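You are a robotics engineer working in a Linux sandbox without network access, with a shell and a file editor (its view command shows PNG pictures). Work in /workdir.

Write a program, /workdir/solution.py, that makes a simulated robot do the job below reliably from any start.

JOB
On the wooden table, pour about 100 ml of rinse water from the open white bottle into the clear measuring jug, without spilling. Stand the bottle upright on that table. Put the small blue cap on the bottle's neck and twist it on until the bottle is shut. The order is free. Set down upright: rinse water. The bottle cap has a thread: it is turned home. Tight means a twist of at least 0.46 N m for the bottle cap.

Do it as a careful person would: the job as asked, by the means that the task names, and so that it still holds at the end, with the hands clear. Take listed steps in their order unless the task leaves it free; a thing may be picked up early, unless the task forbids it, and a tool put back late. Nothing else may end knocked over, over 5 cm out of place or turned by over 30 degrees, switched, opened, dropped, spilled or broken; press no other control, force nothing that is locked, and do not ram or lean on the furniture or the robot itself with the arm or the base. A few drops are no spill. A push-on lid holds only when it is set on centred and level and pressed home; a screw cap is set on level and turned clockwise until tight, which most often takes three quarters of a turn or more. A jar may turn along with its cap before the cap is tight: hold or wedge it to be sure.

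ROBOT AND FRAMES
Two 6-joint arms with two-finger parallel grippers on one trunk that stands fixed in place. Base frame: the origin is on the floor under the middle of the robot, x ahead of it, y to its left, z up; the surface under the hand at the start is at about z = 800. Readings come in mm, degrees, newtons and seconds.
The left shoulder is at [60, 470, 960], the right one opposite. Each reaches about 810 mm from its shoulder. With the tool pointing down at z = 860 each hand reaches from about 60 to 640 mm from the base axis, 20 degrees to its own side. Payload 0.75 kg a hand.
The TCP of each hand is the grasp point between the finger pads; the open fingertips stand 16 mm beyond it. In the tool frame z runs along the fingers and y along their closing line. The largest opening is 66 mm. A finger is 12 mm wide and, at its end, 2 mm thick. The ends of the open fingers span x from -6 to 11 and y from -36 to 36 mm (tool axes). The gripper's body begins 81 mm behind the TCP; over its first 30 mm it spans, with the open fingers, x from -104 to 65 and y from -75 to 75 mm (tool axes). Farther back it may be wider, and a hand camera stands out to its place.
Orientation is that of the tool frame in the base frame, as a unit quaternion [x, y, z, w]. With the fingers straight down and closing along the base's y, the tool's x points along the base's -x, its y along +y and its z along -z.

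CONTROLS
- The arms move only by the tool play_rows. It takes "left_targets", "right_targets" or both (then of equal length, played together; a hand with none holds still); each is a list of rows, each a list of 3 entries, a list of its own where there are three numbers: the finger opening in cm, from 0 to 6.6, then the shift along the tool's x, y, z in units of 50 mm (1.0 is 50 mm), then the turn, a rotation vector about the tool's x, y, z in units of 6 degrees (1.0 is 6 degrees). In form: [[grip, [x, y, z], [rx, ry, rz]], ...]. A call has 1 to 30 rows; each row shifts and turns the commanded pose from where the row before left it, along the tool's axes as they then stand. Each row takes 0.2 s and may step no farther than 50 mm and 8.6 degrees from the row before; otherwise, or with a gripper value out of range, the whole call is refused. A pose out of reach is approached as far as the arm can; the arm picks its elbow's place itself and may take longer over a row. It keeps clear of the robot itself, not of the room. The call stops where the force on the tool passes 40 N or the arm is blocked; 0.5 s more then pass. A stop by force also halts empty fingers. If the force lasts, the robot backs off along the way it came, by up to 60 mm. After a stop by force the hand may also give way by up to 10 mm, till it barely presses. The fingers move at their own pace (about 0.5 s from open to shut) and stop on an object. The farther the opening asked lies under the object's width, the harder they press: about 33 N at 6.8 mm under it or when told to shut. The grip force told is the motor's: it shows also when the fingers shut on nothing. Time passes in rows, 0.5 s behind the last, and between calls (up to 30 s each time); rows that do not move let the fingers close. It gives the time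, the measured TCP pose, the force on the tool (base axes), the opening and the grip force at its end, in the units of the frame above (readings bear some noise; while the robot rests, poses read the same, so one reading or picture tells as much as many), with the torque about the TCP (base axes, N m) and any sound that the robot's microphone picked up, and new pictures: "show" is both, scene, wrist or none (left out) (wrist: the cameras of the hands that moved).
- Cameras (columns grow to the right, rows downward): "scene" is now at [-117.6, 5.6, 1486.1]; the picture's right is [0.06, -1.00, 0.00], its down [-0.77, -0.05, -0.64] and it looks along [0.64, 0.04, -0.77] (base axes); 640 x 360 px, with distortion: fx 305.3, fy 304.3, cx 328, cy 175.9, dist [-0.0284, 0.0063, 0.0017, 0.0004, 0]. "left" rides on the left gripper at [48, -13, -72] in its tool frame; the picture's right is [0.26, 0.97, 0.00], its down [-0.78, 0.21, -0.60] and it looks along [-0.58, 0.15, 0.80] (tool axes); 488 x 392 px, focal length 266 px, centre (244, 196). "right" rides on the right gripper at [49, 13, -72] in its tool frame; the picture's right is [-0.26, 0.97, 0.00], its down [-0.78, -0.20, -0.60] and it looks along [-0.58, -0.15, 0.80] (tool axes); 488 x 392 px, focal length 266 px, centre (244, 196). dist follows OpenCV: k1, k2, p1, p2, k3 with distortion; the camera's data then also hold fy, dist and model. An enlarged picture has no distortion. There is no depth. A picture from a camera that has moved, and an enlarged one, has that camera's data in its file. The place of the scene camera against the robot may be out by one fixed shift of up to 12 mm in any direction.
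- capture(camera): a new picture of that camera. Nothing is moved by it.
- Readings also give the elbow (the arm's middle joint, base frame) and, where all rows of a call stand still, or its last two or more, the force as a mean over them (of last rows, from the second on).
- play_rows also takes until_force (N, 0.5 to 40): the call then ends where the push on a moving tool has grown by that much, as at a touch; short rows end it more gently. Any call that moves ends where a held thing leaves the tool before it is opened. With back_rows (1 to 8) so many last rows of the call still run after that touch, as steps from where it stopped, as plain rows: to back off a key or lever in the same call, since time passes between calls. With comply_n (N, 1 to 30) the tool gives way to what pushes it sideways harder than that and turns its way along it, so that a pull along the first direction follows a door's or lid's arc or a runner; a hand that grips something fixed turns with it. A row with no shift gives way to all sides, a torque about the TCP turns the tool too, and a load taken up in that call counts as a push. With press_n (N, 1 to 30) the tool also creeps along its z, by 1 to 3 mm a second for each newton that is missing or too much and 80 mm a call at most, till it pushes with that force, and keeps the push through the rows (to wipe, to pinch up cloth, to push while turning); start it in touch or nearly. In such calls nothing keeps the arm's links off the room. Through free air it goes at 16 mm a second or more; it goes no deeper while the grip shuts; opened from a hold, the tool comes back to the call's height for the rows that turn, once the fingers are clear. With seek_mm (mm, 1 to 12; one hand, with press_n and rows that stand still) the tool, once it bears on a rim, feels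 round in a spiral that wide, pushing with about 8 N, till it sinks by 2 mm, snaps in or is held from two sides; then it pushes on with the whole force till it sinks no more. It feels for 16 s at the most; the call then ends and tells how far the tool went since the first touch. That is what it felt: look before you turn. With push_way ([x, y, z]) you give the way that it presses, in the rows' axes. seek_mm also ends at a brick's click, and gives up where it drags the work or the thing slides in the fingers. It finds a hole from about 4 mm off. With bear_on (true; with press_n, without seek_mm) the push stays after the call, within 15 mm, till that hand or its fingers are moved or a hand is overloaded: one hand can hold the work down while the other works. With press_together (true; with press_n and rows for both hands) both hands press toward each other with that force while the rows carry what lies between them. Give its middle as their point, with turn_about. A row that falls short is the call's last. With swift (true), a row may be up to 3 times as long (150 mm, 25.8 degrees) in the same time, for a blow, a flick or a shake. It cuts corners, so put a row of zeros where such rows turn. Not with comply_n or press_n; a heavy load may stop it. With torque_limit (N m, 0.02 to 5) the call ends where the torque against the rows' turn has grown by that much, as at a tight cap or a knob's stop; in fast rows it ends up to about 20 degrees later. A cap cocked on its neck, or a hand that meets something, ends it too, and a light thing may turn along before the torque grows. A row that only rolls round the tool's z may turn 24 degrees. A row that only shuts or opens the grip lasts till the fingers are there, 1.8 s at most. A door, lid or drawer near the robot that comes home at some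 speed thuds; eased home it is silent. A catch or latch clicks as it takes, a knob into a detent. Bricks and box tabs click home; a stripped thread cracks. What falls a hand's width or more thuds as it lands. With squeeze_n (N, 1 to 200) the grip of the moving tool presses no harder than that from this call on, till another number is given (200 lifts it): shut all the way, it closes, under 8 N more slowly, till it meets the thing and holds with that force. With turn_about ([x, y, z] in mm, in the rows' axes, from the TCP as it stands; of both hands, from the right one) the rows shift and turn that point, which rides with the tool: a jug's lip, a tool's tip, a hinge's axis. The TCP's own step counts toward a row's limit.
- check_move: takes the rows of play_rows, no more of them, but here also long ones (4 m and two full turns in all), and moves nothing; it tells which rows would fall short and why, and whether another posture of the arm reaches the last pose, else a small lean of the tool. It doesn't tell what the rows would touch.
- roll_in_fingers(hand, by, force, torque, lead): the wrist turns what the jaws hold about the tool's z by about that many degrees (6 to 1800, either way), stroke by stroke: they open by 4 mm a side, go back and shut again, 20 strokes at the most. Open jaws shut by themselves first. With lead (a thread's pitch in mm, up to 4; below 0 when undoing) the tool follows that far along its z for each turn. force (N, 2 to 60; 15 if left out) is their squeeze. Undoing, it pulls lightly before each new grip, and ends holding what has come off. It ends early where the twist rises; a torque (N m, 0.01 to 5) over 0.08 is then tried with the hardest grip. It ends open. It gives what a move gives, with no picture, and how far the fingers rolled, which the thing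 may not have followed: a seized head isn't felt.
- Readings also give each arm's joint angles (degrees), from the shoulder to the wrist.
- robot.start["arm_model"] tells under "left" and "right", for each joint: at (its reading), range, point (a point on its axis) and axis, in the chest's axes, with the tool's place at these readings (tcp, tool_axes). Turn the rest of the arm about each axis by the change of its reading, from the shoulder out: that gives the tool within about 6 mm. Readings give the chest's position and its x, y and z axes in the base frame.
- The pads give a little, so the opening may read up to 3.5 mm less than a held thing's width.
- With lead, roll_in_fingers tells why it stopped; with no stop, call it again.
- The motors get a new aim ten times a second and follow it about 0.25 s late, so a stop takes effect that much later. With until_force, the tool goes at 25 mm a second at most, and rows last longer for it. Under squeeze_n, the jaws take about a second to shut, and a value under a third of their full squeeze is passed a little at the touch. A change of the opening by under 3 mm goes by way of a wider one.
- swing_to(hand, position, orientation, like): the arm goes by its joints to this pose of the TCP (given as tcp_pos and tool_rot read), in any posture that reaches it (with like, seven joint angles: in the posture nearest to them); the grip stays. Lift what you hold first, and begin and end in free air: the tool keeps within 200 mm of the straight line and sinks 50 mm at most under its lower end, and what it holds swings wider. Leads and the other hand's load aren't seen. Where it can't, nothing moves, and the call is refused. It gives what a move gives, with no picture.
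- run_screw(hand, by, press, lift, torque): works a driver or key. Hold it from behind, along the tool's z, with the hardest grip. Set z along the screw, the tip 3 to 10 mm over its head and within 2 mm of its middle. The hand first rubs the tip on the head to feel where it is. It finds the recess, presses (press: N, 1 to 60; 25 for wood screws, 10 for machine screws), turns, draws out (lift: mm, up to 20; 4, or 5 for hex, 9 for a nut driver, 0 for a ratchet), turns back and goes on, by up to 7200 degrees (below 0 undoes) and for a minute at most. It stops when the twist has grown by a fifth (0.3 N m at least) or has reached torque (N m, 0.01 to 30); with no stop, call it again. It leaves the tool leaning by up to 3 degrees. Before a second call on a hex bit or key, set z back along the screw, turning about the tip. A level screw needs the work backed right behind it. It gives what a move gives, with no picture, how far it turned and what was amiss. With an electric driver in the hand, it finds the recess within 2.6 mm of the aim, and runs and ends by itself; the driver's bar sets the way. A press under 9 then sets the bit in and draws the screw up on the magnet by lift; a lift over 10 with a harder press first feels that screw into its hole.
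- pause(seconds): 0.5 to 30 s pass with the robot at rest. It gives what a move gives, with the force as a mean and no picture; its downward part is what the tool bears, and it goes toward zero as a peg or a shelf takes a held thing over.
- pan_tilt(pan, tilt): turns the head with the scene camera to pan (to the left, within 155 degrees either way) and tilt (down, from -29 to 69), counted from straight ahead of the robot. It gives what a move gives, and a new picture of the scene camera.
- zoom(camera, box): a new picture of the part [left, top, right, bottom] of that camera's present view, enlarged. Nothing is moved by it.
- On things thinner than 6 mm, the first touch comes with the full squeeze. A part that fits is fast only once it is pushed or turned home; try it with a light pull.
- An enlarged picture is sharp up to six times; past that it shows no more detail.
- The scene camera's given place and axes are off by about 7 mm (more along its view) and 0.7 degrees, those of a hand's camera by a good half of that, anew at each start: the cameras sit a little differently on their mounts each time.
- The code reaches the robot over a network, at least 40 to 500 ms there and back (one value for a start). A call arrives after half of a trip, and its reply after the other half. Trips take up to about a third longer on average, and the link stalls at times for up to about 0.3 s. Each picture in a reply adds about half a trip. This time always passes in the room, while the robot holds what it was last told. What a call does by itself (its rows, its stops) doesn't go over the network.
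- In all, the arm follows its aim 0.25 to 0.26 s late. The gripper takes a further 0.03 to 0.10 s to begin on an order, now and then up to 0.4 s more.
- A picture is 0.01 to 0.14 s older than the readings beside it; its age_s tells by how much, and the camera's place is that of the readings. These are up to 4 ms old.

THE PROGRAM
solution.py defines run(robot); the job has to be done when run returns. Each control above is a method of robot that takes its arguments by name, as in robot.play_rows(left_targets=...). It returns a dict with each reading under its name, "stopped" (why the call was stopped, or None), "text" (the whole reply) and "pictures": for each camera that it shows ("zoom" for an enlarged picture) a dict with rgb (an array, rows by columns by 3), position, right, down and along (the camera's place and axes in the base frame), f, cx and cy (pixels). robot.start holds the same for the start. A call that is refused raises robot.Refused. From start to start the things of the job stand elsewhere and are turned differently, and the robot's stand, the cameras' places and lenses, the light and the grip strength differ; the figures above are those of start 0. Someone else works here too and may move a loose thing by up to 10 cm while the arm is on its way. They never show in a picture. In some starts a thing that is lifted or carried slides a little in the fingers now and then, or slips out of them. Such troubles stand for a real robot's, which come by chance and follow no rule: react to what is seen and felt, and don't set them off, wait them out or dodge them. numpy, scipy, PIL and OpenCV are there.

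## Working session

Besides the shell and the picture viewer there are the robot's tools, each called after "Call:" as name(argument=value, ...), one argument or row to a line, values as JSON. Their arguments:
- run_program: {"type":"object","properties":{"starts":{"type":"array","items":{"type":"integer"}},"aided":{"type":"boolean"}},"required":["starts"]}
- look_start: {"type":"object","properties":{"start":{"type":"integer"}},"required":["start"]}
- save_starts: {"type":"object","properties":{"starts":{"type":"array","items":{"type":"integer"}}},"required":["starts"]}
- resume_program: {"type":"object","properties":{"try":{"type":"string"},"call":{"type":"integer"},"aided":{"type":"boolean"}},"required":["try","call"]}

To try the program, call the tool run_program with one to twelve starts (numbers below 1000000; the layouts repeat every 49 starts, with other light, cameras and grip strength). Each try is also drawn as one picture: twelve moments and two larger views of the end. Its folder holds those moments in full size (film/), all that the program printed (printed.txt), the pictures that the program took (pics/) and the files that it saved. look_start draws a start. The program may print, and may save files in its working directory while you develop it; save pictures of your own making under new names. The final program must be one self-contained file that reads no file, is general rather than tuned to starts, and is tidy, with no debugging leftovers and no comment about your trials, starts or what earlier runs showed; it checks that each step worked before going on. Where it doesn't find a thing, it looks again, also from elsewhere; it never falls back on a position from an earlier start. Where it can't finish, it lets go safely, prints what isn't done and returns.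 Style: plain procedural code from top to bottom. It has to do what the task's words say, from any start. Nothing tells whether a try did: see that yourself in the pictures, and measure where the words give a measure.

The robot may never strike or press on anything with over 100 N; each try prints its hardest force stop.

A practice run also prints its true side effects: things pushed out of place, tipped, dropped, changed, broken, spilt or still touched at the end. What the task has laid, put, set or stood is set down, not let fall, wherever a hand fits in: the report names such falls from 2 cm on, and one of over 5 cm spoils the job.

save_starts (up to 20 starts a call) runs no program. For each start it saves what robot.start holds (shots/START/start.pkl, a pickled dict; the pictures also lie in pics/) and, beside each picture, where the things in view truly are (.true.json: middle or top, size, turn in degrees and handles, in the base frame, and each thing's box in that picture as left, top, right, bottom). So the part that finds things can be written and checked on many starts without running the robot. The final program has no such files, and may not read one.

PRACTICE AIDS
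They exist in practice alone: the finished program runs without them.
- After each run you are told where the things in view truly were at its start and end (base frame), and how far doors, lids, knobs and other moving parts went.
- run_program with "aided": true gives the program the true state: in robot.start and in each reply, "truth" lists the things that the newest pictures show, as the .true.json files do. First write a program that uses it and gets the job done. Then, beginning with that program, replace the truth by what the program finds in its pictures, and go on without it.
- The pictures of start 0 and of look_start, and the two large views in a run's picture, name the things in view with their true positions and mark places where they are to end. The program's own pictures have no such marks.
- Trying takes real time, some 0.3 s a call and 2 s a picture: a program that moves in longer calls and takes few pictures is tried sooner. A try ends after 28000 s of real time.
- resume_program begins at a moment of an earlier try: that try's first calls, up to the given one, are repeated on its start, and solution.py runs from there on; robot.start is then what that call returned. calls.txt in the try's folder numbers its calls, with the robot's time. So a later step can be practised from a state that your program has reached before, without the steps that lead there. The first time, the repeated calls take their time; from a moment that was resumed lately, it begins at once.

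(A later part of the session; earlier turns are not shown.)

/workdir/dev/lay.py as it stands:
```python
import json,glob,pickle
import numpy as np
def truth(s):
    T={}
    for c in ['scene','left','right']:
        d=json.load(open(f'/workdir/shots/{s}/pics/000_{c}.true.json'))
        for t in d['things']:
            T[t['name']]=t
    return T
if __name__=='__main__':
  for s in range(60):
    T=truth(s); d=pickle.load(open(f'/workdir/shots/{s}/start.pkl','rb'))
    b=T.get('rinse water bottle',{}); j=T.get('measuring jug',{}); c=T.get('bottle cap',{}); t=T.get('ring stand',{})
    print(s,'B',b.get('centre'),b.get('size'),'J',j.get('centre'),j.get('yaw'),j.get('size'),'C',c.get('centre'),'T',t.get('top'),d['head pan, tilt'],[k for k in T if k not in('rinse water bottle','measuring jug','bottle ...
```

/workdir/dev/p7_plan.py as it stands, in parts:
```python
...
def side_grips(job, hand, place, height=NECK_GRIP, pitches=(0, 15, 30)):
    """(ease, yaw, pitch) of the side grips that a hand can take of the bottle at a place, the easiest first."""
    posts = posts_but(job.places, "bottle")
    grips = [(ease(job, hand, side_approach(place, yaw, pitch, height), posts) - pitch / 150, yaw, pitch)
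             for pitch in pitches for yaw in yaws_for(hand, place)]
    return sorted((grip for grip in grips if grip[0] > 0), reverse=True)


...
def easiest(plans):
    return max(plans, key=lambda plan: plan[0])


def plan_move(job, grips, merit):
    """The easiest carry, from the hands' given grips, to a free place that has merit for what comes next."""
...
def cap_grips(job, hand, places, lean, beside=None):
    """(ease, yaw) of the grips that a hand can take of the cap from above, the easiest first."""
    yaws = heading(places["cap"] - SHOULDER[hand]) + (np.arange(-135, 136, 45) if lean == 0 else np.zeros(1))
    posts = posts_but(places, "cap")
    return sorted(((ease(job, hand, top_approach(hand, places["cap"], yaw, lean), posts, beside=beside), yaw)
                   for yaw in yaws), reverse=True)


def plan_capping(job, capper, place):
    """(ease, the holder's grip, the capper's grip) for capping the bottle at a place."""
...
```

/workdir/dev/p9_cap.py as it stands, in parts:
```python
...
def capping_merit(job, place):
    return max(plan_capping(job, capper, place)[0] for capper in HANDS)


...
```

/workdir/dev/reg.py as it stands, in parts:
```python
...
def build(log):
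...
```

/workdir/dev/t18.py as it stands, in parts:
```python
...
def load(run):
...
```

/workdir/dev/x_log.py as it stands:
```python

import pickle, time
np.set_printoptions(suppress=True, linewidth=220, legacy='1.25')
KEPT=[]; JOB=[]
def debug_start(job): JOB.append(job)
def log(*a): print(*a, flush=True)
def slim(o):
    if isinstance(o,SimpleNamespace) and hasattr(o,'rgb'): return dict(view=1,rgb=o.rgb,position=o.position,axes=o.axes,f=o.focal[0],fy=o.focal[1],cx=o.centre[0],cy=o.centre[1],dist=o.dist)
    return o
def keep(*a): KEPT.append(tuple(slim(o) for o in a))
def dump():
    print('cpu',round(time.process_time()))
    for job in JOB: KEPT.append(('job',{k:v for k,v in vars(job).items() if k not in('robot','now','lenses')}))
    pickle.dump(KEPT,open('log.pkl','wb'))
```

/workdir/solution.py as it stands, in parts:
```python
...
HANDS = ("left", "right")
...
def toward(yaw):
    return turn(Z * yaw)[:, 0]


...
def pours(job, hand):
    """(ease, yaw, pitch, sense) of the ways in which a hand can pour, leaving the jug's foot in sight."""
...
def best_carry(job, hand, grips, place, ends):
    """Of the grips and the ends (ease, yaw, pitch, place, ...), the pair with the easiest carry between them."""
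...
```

```bash
cd /workdir; ls runs; cat runs/024*/printed.txt | head -50; cat dev/e14.py; cat dev/v.py
```

```text
004_start0
005_start0
006_start0
007_start0
008_start0
009_start0
010_start0
010_start1
011_start0
012_start0
013_start0
014_start0
015_start0
016_start0
017_start0
018_start0
019_start0
020_start0
021_start0
022_start0
023_start0
024_start0
025_start0
026_start0
027_start0
028_start0
028_start2
029_start12
029_start19
029_start24
029_start34
029_start36
029_start44
029_start46
029_start5
0 q7 -91.9 z 996.9 Tz -0.06 op 45.7 RT -0.03 Rz 956.9 None 
1 q7 -93.8 z 996.8 Tz -0.12 op 45.7 RT -0.09 Rz 956.7 None 
2 q7 -95.6 z 996.6 Tz -0.16 op 45.7 RT -0.12 Rz 956.6 None 
3 q7 -97.2 z 996.5 Tz -0.23 op 45.7 RT -0.17 Rz 956.5 None 
4 q7 -98.9 z 996.3 Tz -0.3 op 45.7 RT -0.18 Rz 956.2 None 
5 q7 -100.9 z 996.3 Tz -0.35 op 45.6 RT -0.29 Rz 956.2 None 
6 q7 -102.9 z 996.5 Tz -0.43 op 45.5 RT -0.3 Rz 956.5 None 
7 q7 -104.6 z 996.6 Tz -0.41 op 45.5 RT -0.3 Rz 956.6 None 
8 q7 -106.3 z 996.8 Tz -0.57 op 45.5 RT -0.37 Rz 956.8 None 
9 q7 -107.9 z 996.9 Tz -0.61 op 45.5 RT -0.44 Rz 956.9 None 
10 q7 -109.8 z 996.9 Tz -0.7 op 45.3 RT -0.46 Rz 957.0 None 
11 q7 -111.7 z 996.9 Tz -0.67 op 45.1 RT -0.48 Rz 957.2 None 
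[('bottle', [368.0, 89.0, 895.0], -19.0, 2), ('le cap', [369.0, 92.0, 985.0], 91.0, 2)]
pause q7 -112.2 z 996.7 Tz -0.55 op 45.1 RT -0.44 Rz 957.1 None 
0 q7 -112.3 z 996.6 Tz -0.29 op 45.3 RT -0.24 Rz 957.1 None 
-1 q7 -112.4 z 996.4 Tz 0.06 op 45.3 RT 0.03 Rz 957.2 None 
-2 q7 -112.3 z 996.4 Tz 0.31 op 45.3 RT 0.23 Rz 957.2 None 
-3 q7 -112.3 z 996.4 Tz 0.48 op 45.3 RT 0.34 Rz 957.2 None 
-4 q7 -111.9 z 996.4 Tz 0.6 op 45.3 RT 0.44 Rz 957.2 None 
-5 q7 -110.3 z 996.3 Tz 0.48 op 44.3 RT 0.26 Rz 957.8 None 
-6 q7 -110.0 z 996.3 Tz 0.7 op 44.3 RT 0.49 Rz 957.9 None 
-7 q7 -108.6 z 996.2 Tz 0.68 op 44.2 RT 0.47 Rz 957.9 None 
-8 q7 -107.9 z 996.4 Tz 0.68 op 44.2 RT 0.47 Rz 958.0 None 
-9 q7 -106.4 z 996.5 Tz 0.62 op 44.0 RT 0.46 Rz 958.3 None 
-10 q7 -105.3 z 996.7 Tz 0.54 op 44.0 RT 0.49 Rz 958.4 None 
-11 q7 -103.9 z 996.8 Tz 0.51 op 44.0 RT 0.44 Rz 958.5 None 
-12 q7 -102.9 z 996.9 Tz 0.48 op 44.0 RT 0.44 Rz 958.6 None 
-13 q7 -101.9 z 996.9 Tz 0.45 op 44.0 RT 0.39 Rz 958.6 None 
[('bottle', [368.0, 90.0, 895.0], -17.0, 2), ('le cap', [368.0, 92.0, 985.0], 101.0, 2)]
def run(robot):
    job=start0_job(robot,{'left':0,'right':0}); h='left'
    job.lenses={g:SimpleNamespace(focal=np.array([265.8,265.8]),centre=np.array([244.,196]),size=np.array([488,392]),dist=None) for g in HANDS}
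    neck=np.array([368.,90,988]); inh=np.array([-1.5,-1,20.6]); R0=from_above(heading(-tool_pose(job,h)[1][:,0]))
    globals()['log']=lambda *a:None
    def go(goal,R,free=True,fine=False): nudge(job,h,pose_error(job,h,goal,R,inh),inh,free=free,fine=fine)
    cp,neck,inh=measure(job,neck,inh,'start')
    Rt=R0@turn(Y*-8)
    if (Rt@X)[2]>0: Rt=R0@turn(Y*8)
    b=R0@[1.5,0,0]
    print(settle(job,h,neck+b+[0,0,5],Rt,1.0,inh)); cp,neck,inh=measure(job,neck,inh,'hover')
    go(neck+b+[0,0,-4],Rt,free=False,fine=True)
    go(neck-b+[0,0,-5],Rt,free=False,fine=True)
    go(neck-b*.5+[0,0,-8],R0,free=False); cp,_,inh=measure(job,neck,inh,'level')
    go(neck+[0,0,-13],R0,free=False); cp,_,inh=measure(job,neck,inh,'home')
    xshow(job,'home')
    tot=0
    for k in range(15):
        r=job.now=robot.play_rows(left_targets=[[0,[0,0,0.1/50],[0,0,10/6]]]*2+[[0,[0,0,0],[0,0,0]]]*2,show='wrist' if k%3==0 else 'none')
        tot+=20
        p,R=tool_pose(job,h)
        print(tot,'q7',joints(job,h)[5].round(1),'cap',(p+R@inh).round(1),'Tz',(R.T@r['left_ft_torque']).round(2),'F',r['left_contact_force'],'op',r['left_opening'],r['right_opening'],'RT',r['right_ft_torque'],r['stopped'],r.get('sound',''),[(t['name'][-6:],t['centre'],t['yaw'],t['tilt']) for t in r.get('truth',[]) if 'bottle' in t['name']] if k%3==0 else '')
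        if abs((R.T@r['left_ft_torque'])[2])>.6: break
    print(r['text'])
import pickle,json,sys,time,glob,os
import numpy as np
for _f in sorted(glob.glob('/workdir/dev/p[0-9]_*.py'))+['/workdir/dev/x_log.py']: exec(compile(open(_f).read(),_f,'exec'))
def V(p): return make_view(p,np.array(p['position']),p['axes'] if 'axes' in p else picture_axes(p))
def kept(run):
    if not run.startswith('/'): run=glob.glob('/workdir/runs/%s*'%run)[0]
    return [tuple(V(o) if isinstance(o,dict) and o.get('view') else o for o in k) for k in pickle.load(open(run+'/log.pkl','rb'))]
def dots(im,view,P,col=(0,255,0),s=1,rad=1):
    for u in project(view,P).reshape(-1,2):
        if np.abs(u).max()<5000: cv2.circle(im,(int((u[0]*s-.5)*16),int((u[1]*s-.5)*16)),int(rad*16),col,-1,cv2.LINE_AA,4)
def big(view,s=2): return cv2.resize(view.rgb,None,fx=s,fy=s,interpolation=cv2.INTER_CUBIC)
def save(ims,name='/workdir/dev/m.png',cols=3):
    w=max(i.shape[1] for i in ims);h=max(i.shape[0] for i in ims);rows=(len(ims)+cols-1)//cols
    W=np.zeros((h*rows,w*min(cols,len(ims)),3),np.uint8)
    for k,i in enumerate(ims): W[k//cols*h:k//cols*h+i.shape[0],k%cols*w:k%cols*w+i.shape[1]]=i if i.ndim==3 else i[...,None]
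    cv2.imwrite(name,W[:,:,::-1])
```

```bash
cd /workdir/dev; cat > build.sh <<'EOF'
#!/bin/bash
# debug build: build.sh ; final build: build.sh final
cd /workdir/dev
if [ "$1" = final ]; then python3 strip.py > ../solution.py; else cat p[1-9]_*.py x_log.py > ../solution.py; fi
python3 -m py_compile ../solution.py && (python3 -m pyflakes ../solution.py 2>/dev/null; wc -l ../solution.py)
EOF
chmod +x build.sh; python3 -c "import pyflakes" ; cat > t9.py <<'EOF'
from v import *
from lay import truth
import pickle
def mkjob(s):
    T=truth(s); d=pickle.load(open(f'/workdir/shots/{s}/start.pkl','rb')); p=d['pictures']['scene']
    t=np.array(T['ring stand']['top'][:2])
    job=SimpleNamespace(arms={h:SimpleNamespace(offsets=np.zeros(6)) for h in HANDS},scene_pose=(np.array(p['position']),np.eye(3)),scene_error=np.zeros(6),shots=[])
    job.table=np.array([np.r_[t+np.array(c)*[650,440],800] for c in ((-1,-1),(1,-1),(1,1),(-1,1))])
    job.places=dict(jug=np.r_[T['measuring jug']['centre'][:2],800.]-12.5*toward(T['measuring jug']['yaw']),bottle=np.r_[T['rinse water bottle']['centre'][:2],800.],cap=np.r_[t+[-430,130],800.])
    return job
def f(g): return None if g is None else (round(float(g[0]),2),)+tuple(np.round(x).astype(int).tolist() for x in g[1:])
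if __name__=='__main__':
  for s in map(int,sys.argv[1:]) if len(sys.argv)>1 else range(49):
    try: job=mkjob(s)
    except KeyError as e: print(s,'missing',e); continue
    t0=time.process_time()
    print(s,{k:v[:2].round().tolist() for k,v in job.places.items()})
    for n in range(3):
        ways={hand:pours(job,hand) for hand in HANDS}
        def plan_from(place):
            return easiest(best_carry(job, hand, side_grips(job, hand, place) if ways[hand] else [], place, ways[hand]) for hand in HANDS)
        score,hand,grip,end=plan_from(job.places['bottle'])
        print('   pour',round(score,2),hand,f(grip),f(end),round(time.process_time()-t0,1),flush=True)
        if score>0: break
        grips = {hand: side_grips(job, hand, job.places["bottle"]) for hand in HANDS}
        sc,h,g,e = plan_move(job, {hand: grips[hand] for hand in HANDS if grips[hand]}, lambda place: plan_from(place)[0])
        print('   move',round(sc,2),h,f(g),f(e),round(time.process_time()-t0,1),flush=True)
        if sc<=0: break
        job.places['bottle']=e[3]
    if score<=0: print('   FAIL'); continue
    job.places['bottle']=end[3]
    sc,_,_,e=plan_move(job,{hand:[(1.0,*end[1:3])]},lambda place: capping_merit(job,place))
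    print('   stand',round(sc,2),f(e),round(time.process_time()-t0,1),flush=True)
    if sc>0: job.places['bottle']=e[3]
    print('   capreach',[round(cap_grips(job,h,{'cap':job.places['cap']},0)[0][0],2) for h in HANDS])
    score, hold, grip, capper = easiest((*plan_capping(job, hand, job.places["bottle"]), hand) for hand in HANDS)
    print('   cap',round(score,2),f(hold),f(grip),capper,round(time.process_time()-t0,1),flush=True)
EOF
(timeout 550 python3 t9.py $(seq 0 2 48) > /tmp/pl0.txt 2>&1 &  timeout 550 python3 t9.py $(seq 1 2 48) > /tmp/pl1.txt 2>&1; wait); cat /tmp/pl0.txt | head -150
```

```text
0 {'jug': [717.0, -157.0], 'bottle': [464.0, 37.0], 'cap': [420.0, 180.0]}
   pour 0.31 right (0.49, 61, 0) (0.31, 65, 0, [571, -90, 800], -1) 0.8
   stand 0.95 (1.0, 93, 0, [340, 80, 800]) 8.5
   capreach [1.0, -1.0]
   cap 1.0 (1.0, 103, 0) (0.57, 96) left 8.8
2 {'jug': [415.0, -144.0], 'bottle': [347.0, 49.0], 'cap': [520.0, 280.0]}
   pour 0.31 right (1.0, 11, 0) (0.31, 13, 0, [381, 12, 800], -1) 1.4
   stand 0.99 (1.0, 20, 0, [380, 80, 800]) 1.8
   capreach [1.0, -1.0]
   cap 1.0 (1.0, 30, 0) (1.0, 113) left 2.1
4 {'jug': [621.0, -111.0], 'bottle': [457.0, -31.0], 'cap': [420.0, 180.0]}
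   pour 0.31 right (1.0, 68, 0) (0.31, 73, 0, [468, -63, 800], -1) 1.4
   stand 0.97 (1.0, 93, 0, [340, 80, 800]) 8.1
   capreach [1.0, -1.0]
   cap 1.0 (1.0, 103, 0) (0.57, 96) left 8.4
6 {'jug': [543.0, -240.0], 'bottle': [614.0, -35.0], 'cap': [520.0, 180.0]}
   pour 0.31 right (0.4, -2, 0) (0.31, -5, 0, [555, -81, 800], -1) 1.0
   stand 0.96 (1.0, 20, 0, [380, 80, 800]) 5.5
   capreach [0.78, -1.0]
   cap 1.0 (1.0, 90, 0) (0.78, 103) left 5.7
8 {'jug': [517.0, -237.0], 'bottle': [481.0, -25.0], 'cap': [520.0, 180.0]}
   pour 0.31 right (1.0, 7, 0) (0.31, 7, 0, [498, -78, 800], -1) 0.9
   stand 0.98 (1.0, 20, 0, [380, 80, 800]) 4.7
   capreach [0.78, -1.0]
   cap 1.0 (1.0, 90, 0) (0.78, 103) left 5.0
10 {'jug': [504.0, -291.0], 'bottle': [489.0, -91.0], 'cap': [470.0, 180.0]}
   pour 0.31 right (1.0, 11, 0) (0.31, 12, 0, [470, -134, 800], -1) 1.2
   stand 0.99 (1.0, 20, 0, [380, 80, 800]) 7.2
   capreach [1.0, -1.0]
   cap 1.0 (1.0, 90, 0) (0.98, 100) left 7.5
12 {'jug': [497.0, -154.0], 'bottle': [626.0, -32.0], 'cap': [420.0, 180.0]}
   pour 0.1 left (0.1, -32, 0) (0.16, -35, 0, [589, -22, 800], -1) 2.3
   stand 0.54 (0.66, -37, 0, [340, 40, 800]) 15.3
   capreach [1.0, -1.0]
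   cap 0.66 (1.0, 81, 0) (1.0, 96) left 15.5
14 {'jug': [681.0, -213.0], 'bottle': [536.0, 79.0], 'cap': [420.0, 180.0]}
   pour 0.31 right (0.67, 69, 0) (0.31, 72, 0, [529, -165, 800], -1) 0.6
   stand 0.98 (1.0, 85, 0, [300, 40, 800]) 8.3
   capreach [1.0, -1.0]
   cap 1.0 (1.0, 115, 0) (1.0, 96) left 8.6
16 {'jug': [613.0, -287.0], 'bottle': [461.0, 34.0], 'cap': [470.0, 180.0]}
   pour 0.31 right (1.0, 11, 0) (0.31, 8, 0, [590, -128, 800], -1) 0.8
   stand 0.98 (1.0, 20, 0, [380, 80, 800]) 7.5
   capreach [1.0, -1.0]
   cap 1.0 (1.0, 90, 0) (0.98, 100) left 7.8
18 {'jug': [572.0, -142.0], 'bottle': [562.0, 71.0], 'cap': [570.0, 180.0]}
   pour 0.31 right (0.55, 27, 0) (0.31, 23, 0, [510, 6, 800], -1) 1.2
   stand 0.0 None 3.3
   capreach [-1.0, -1.0]
   cap 0.0 None None left 3.3
20 {'jug': [504.0, -121.0], 'bottle': [517.0, 59.0], 'cap': [570.0, 180.0]}
   pour 0.31 right (0.47, 9, 0) (0.31, 8, 0, [482, 37, 800], -1) 1.5
   stand 0.0 None 3.2
   capreach [-1.0, -1.0]
   cap 0.0 None None left 3.2
22 {'jug': [573.0, -38.0], 'bottle': [458.0, 121.0], 'cap': [570.0, 230.0]}
   pour 0.31 left (1.0, -1, 0) (0.31, -5, 0, [586, 121, 800], -1) 2.2
   stand 0.77 (0.77, -4, 0, [420, 120, 800]) 3.7
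   capreach [0.32, -1.0]
   cap 0.77 (0.77, 39, 0) (0.32, 110) left 3.9
24 {'jug': [551.0, -206.0], 'bottle': [672.0, 144.0], 'cap': [470.0, 180.0]}
   pour 0.0 left None None 1.0
   move 0.31 left (0.89, -58, 15) (0.31, -59, 15, [540, 80, 800]) 43.9
   pour 0.31 right (0.41, 19, 0) (0.31, 18, 0, [501, -54, 800], -1) 45.2
   stand 1.0 (1.0, 20, 0, [380, 80, 800]) 49.8
   capreach [1.0, -1.0]
   cap 1.0 (1.0, 90, 0) (0.98, 100) left 50.1
26 {'jug': [413.0, -146.0], 'bottle': [365.0, 137.0], 'cap': [470.0, 180.0]}
   pour 0.31 right (0.69, 23, 0) (0.31, 23, 0, [351, 2, 800], -1) 2.2
   stand 1.0 (1.0, 23, 0, [340, 80, 800]) 3.0
   capreach [1.0, -1.0]
   cap 1.0 (1.0, 33, 0) (1.0, 100) left 3.3
28 {'jug': [734.0, -218.0], 'bottle': [634.0, 172.0], 'cap': [470.0, 180.0]}
   pour 0.0 left None None 0.4
   move 0.31 left (1.0, 3, 0) (0.31, 3, 0, [460, 40, 800]) 45.4
   pour 0.31 right (0.5, 62, 0) (0.31, 61, 0, [595, -139, 800], -1) 46.0
   stand 0.95 (1.0, 90, 0, [380, 80, 800]) 53.2
   capreach [1.0, -1.0]
   cap 1.0 (1.0, 90, 0) (0.98, 100) left 53.4
30 {'jug': [692.0, -125.0], 'bottle': [581.0, 148.0], 'cap': [570.0, 230.0]}
   pour 0.0 left None None 0.6
   move 0.31 left (1.0, -72, 0) (0.31, -73, 0, [500, -120, 800]) 26.7
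   pour 0.31 right (1.0, 59, 0) (0.31, 59, 0, [555, -41, 800], -1) 27.4
   stand 0.75 (0.77, 79, 0, [420, 120, 800]) 30.9
   capreach [0.32, -1.0]
   cap 0.77 (0.77, 39, 0) (0.32, 110) left 31.1
32 {'jug': [582.0, -132.0], 'bottle': [604.0, 103.0], 'cap': [420.0, 280.0]}
   pour 0.0 left None None 0.9
   move 0.31 left (1.0, -4, 0) (0.31, -4, 0, [380, 160, 800]) 51.7
   pour 0.31 right (0.73, 83, 0) (0.31, 83, 0, [423, -113, 800], -1) 52.8
   stand 1.0 (1.0, 85, 0, [300, 40, 800]) 58.6
   capreach [1.0, -1.0]
   cap 1.0 (1.0, 115, 0) (1.0, 107) left 58.9
34 {'jug': [690.0, 139.0], 'bottle': [639.0, 313.0], 'cap': [420.0, 380.0]}
   pour 0.31 left (1.0, 15, 0) (0.31, 12, 0, [656, 295, 800], -1) 1.0
   stand 0.77 (0.77, 16, 0, [420, 120, 800]) 6.4
   capreach [1.0, -1.0]
   cap 0.77 (0.77, 39, 0) (1.0, 121) left 6.6
36 {'jug': [699.0, -147.0], 'bottle': [562.0, 52.0], 'cap': [420.0, 280.0]}
   pour 0.31 right (0.68, 66, 0) (0.31, 67, 0, [552, -84, 800], -1) 0.5
   stand 0.96 (1.0, 90, 0, [380, 80, 800]) 6.9
   capreach [1.0, -1.0]
   cap 1.0 (1.0, 90, 0) (1.0, 107) left 7.1
38 {'jug': [486.0, -264.0], 'bottle': [370.0, -50.0], 'cap': [520.0, 180.0]}
   pour 0.31 right (1.0, 4, 0) (0.31, 6, 0, [470, -105, 800], -1) 0.8
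   stand 0.98 (1.0, 20, 0, [380, 80, 800]) 4.2
   capreach [0.78, -1.0]
   cap 1.0 (1.0, 90, 0) (0.78, 103) left 4.4
40 {'jug': [337.0, -193.0], 'bottle': [373.0, 29.0], 'cap': [470.0, 230.0]}
   pour 0.31 left (1.0, -25, 0) (0.31, -27, 0, [411, -51, 800], -1) 1.3
   stand 0.99 (1.0, -31, 0, [380, 80, 800]) 3.4
   capreach [1.0, -1.0]
   cap 1.0 (1.0, 30, 0) (1.0, 105) left 3.6
42 {'jug': [581.0, -235.0], 'bottle': [646.0, 172.0], 'cap': [520.0, 180.0]}
   pour 0.0 left None None 0.8
   move 0.31 left (0.9, -67, 0) (0.31, -69, 0, [420, -120, 800]) 29.2
   pour 0.31 right (0.4, 84, 0) (0.31, 84, 0, [421, -219, 800], -1) 30.3
   stand 0.99 (1.0, 90, 0, [380, 80, 800]) 33.4
   capreach [0.78, -1.0]
   cap 1.0 (1.0, 90, 0) (0.78, 103) left 33.6
44 {'jug': [399.0, -167.0], 'bottle': [270.0, 174.0], 'cap': [420.0, 180.0]}
   pour 0.31 right (0.71, 32, 0) (0.31, 32, 0, [314, -31, 800], -1) 1.9
   stand 1.0 (1.0, 35, 0, [300, 40, 800]) 2.6
   capreach [1.0, -1.0]
   cap 1.0 (1.0, 45, 0) (1.0, 96) left 2.8
46 {'jug': [421.0, -143.0], 'bottle': [617.0, 166.0], 'cap': [420.0, 280.0]}
   pour 0.31 left (0.53, -19, 0) (0.31, -19, 0, [475, 8, 800], -1) 1.1
   stand 1.0 (1.0, -21, 0, [380, 80, 800]) 2.6
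   capreach [1.0, -1.0]
   cap 1.0 (1.0, 30, 0) (1.0, 107) left 2.9
48 {'jug': [594.0, -121.0], 'bottle': [584.0, 28.0], 'cap': [570.0, 180.0]}
   pour 0.24 right (0.24, 14, 0) (0.31, 13, 0, [558, 34, 800], -1) 1.2
   stand 0.0 None 3.6
   capreach [-1.0, -1.0]
   cap 0.0 None None left 3.6Traceback (most recent call last):
  File "<string>", line 1, in <module>
    import pyflakes
ModuleNotFoundError: No module named 'pyflakes'
```

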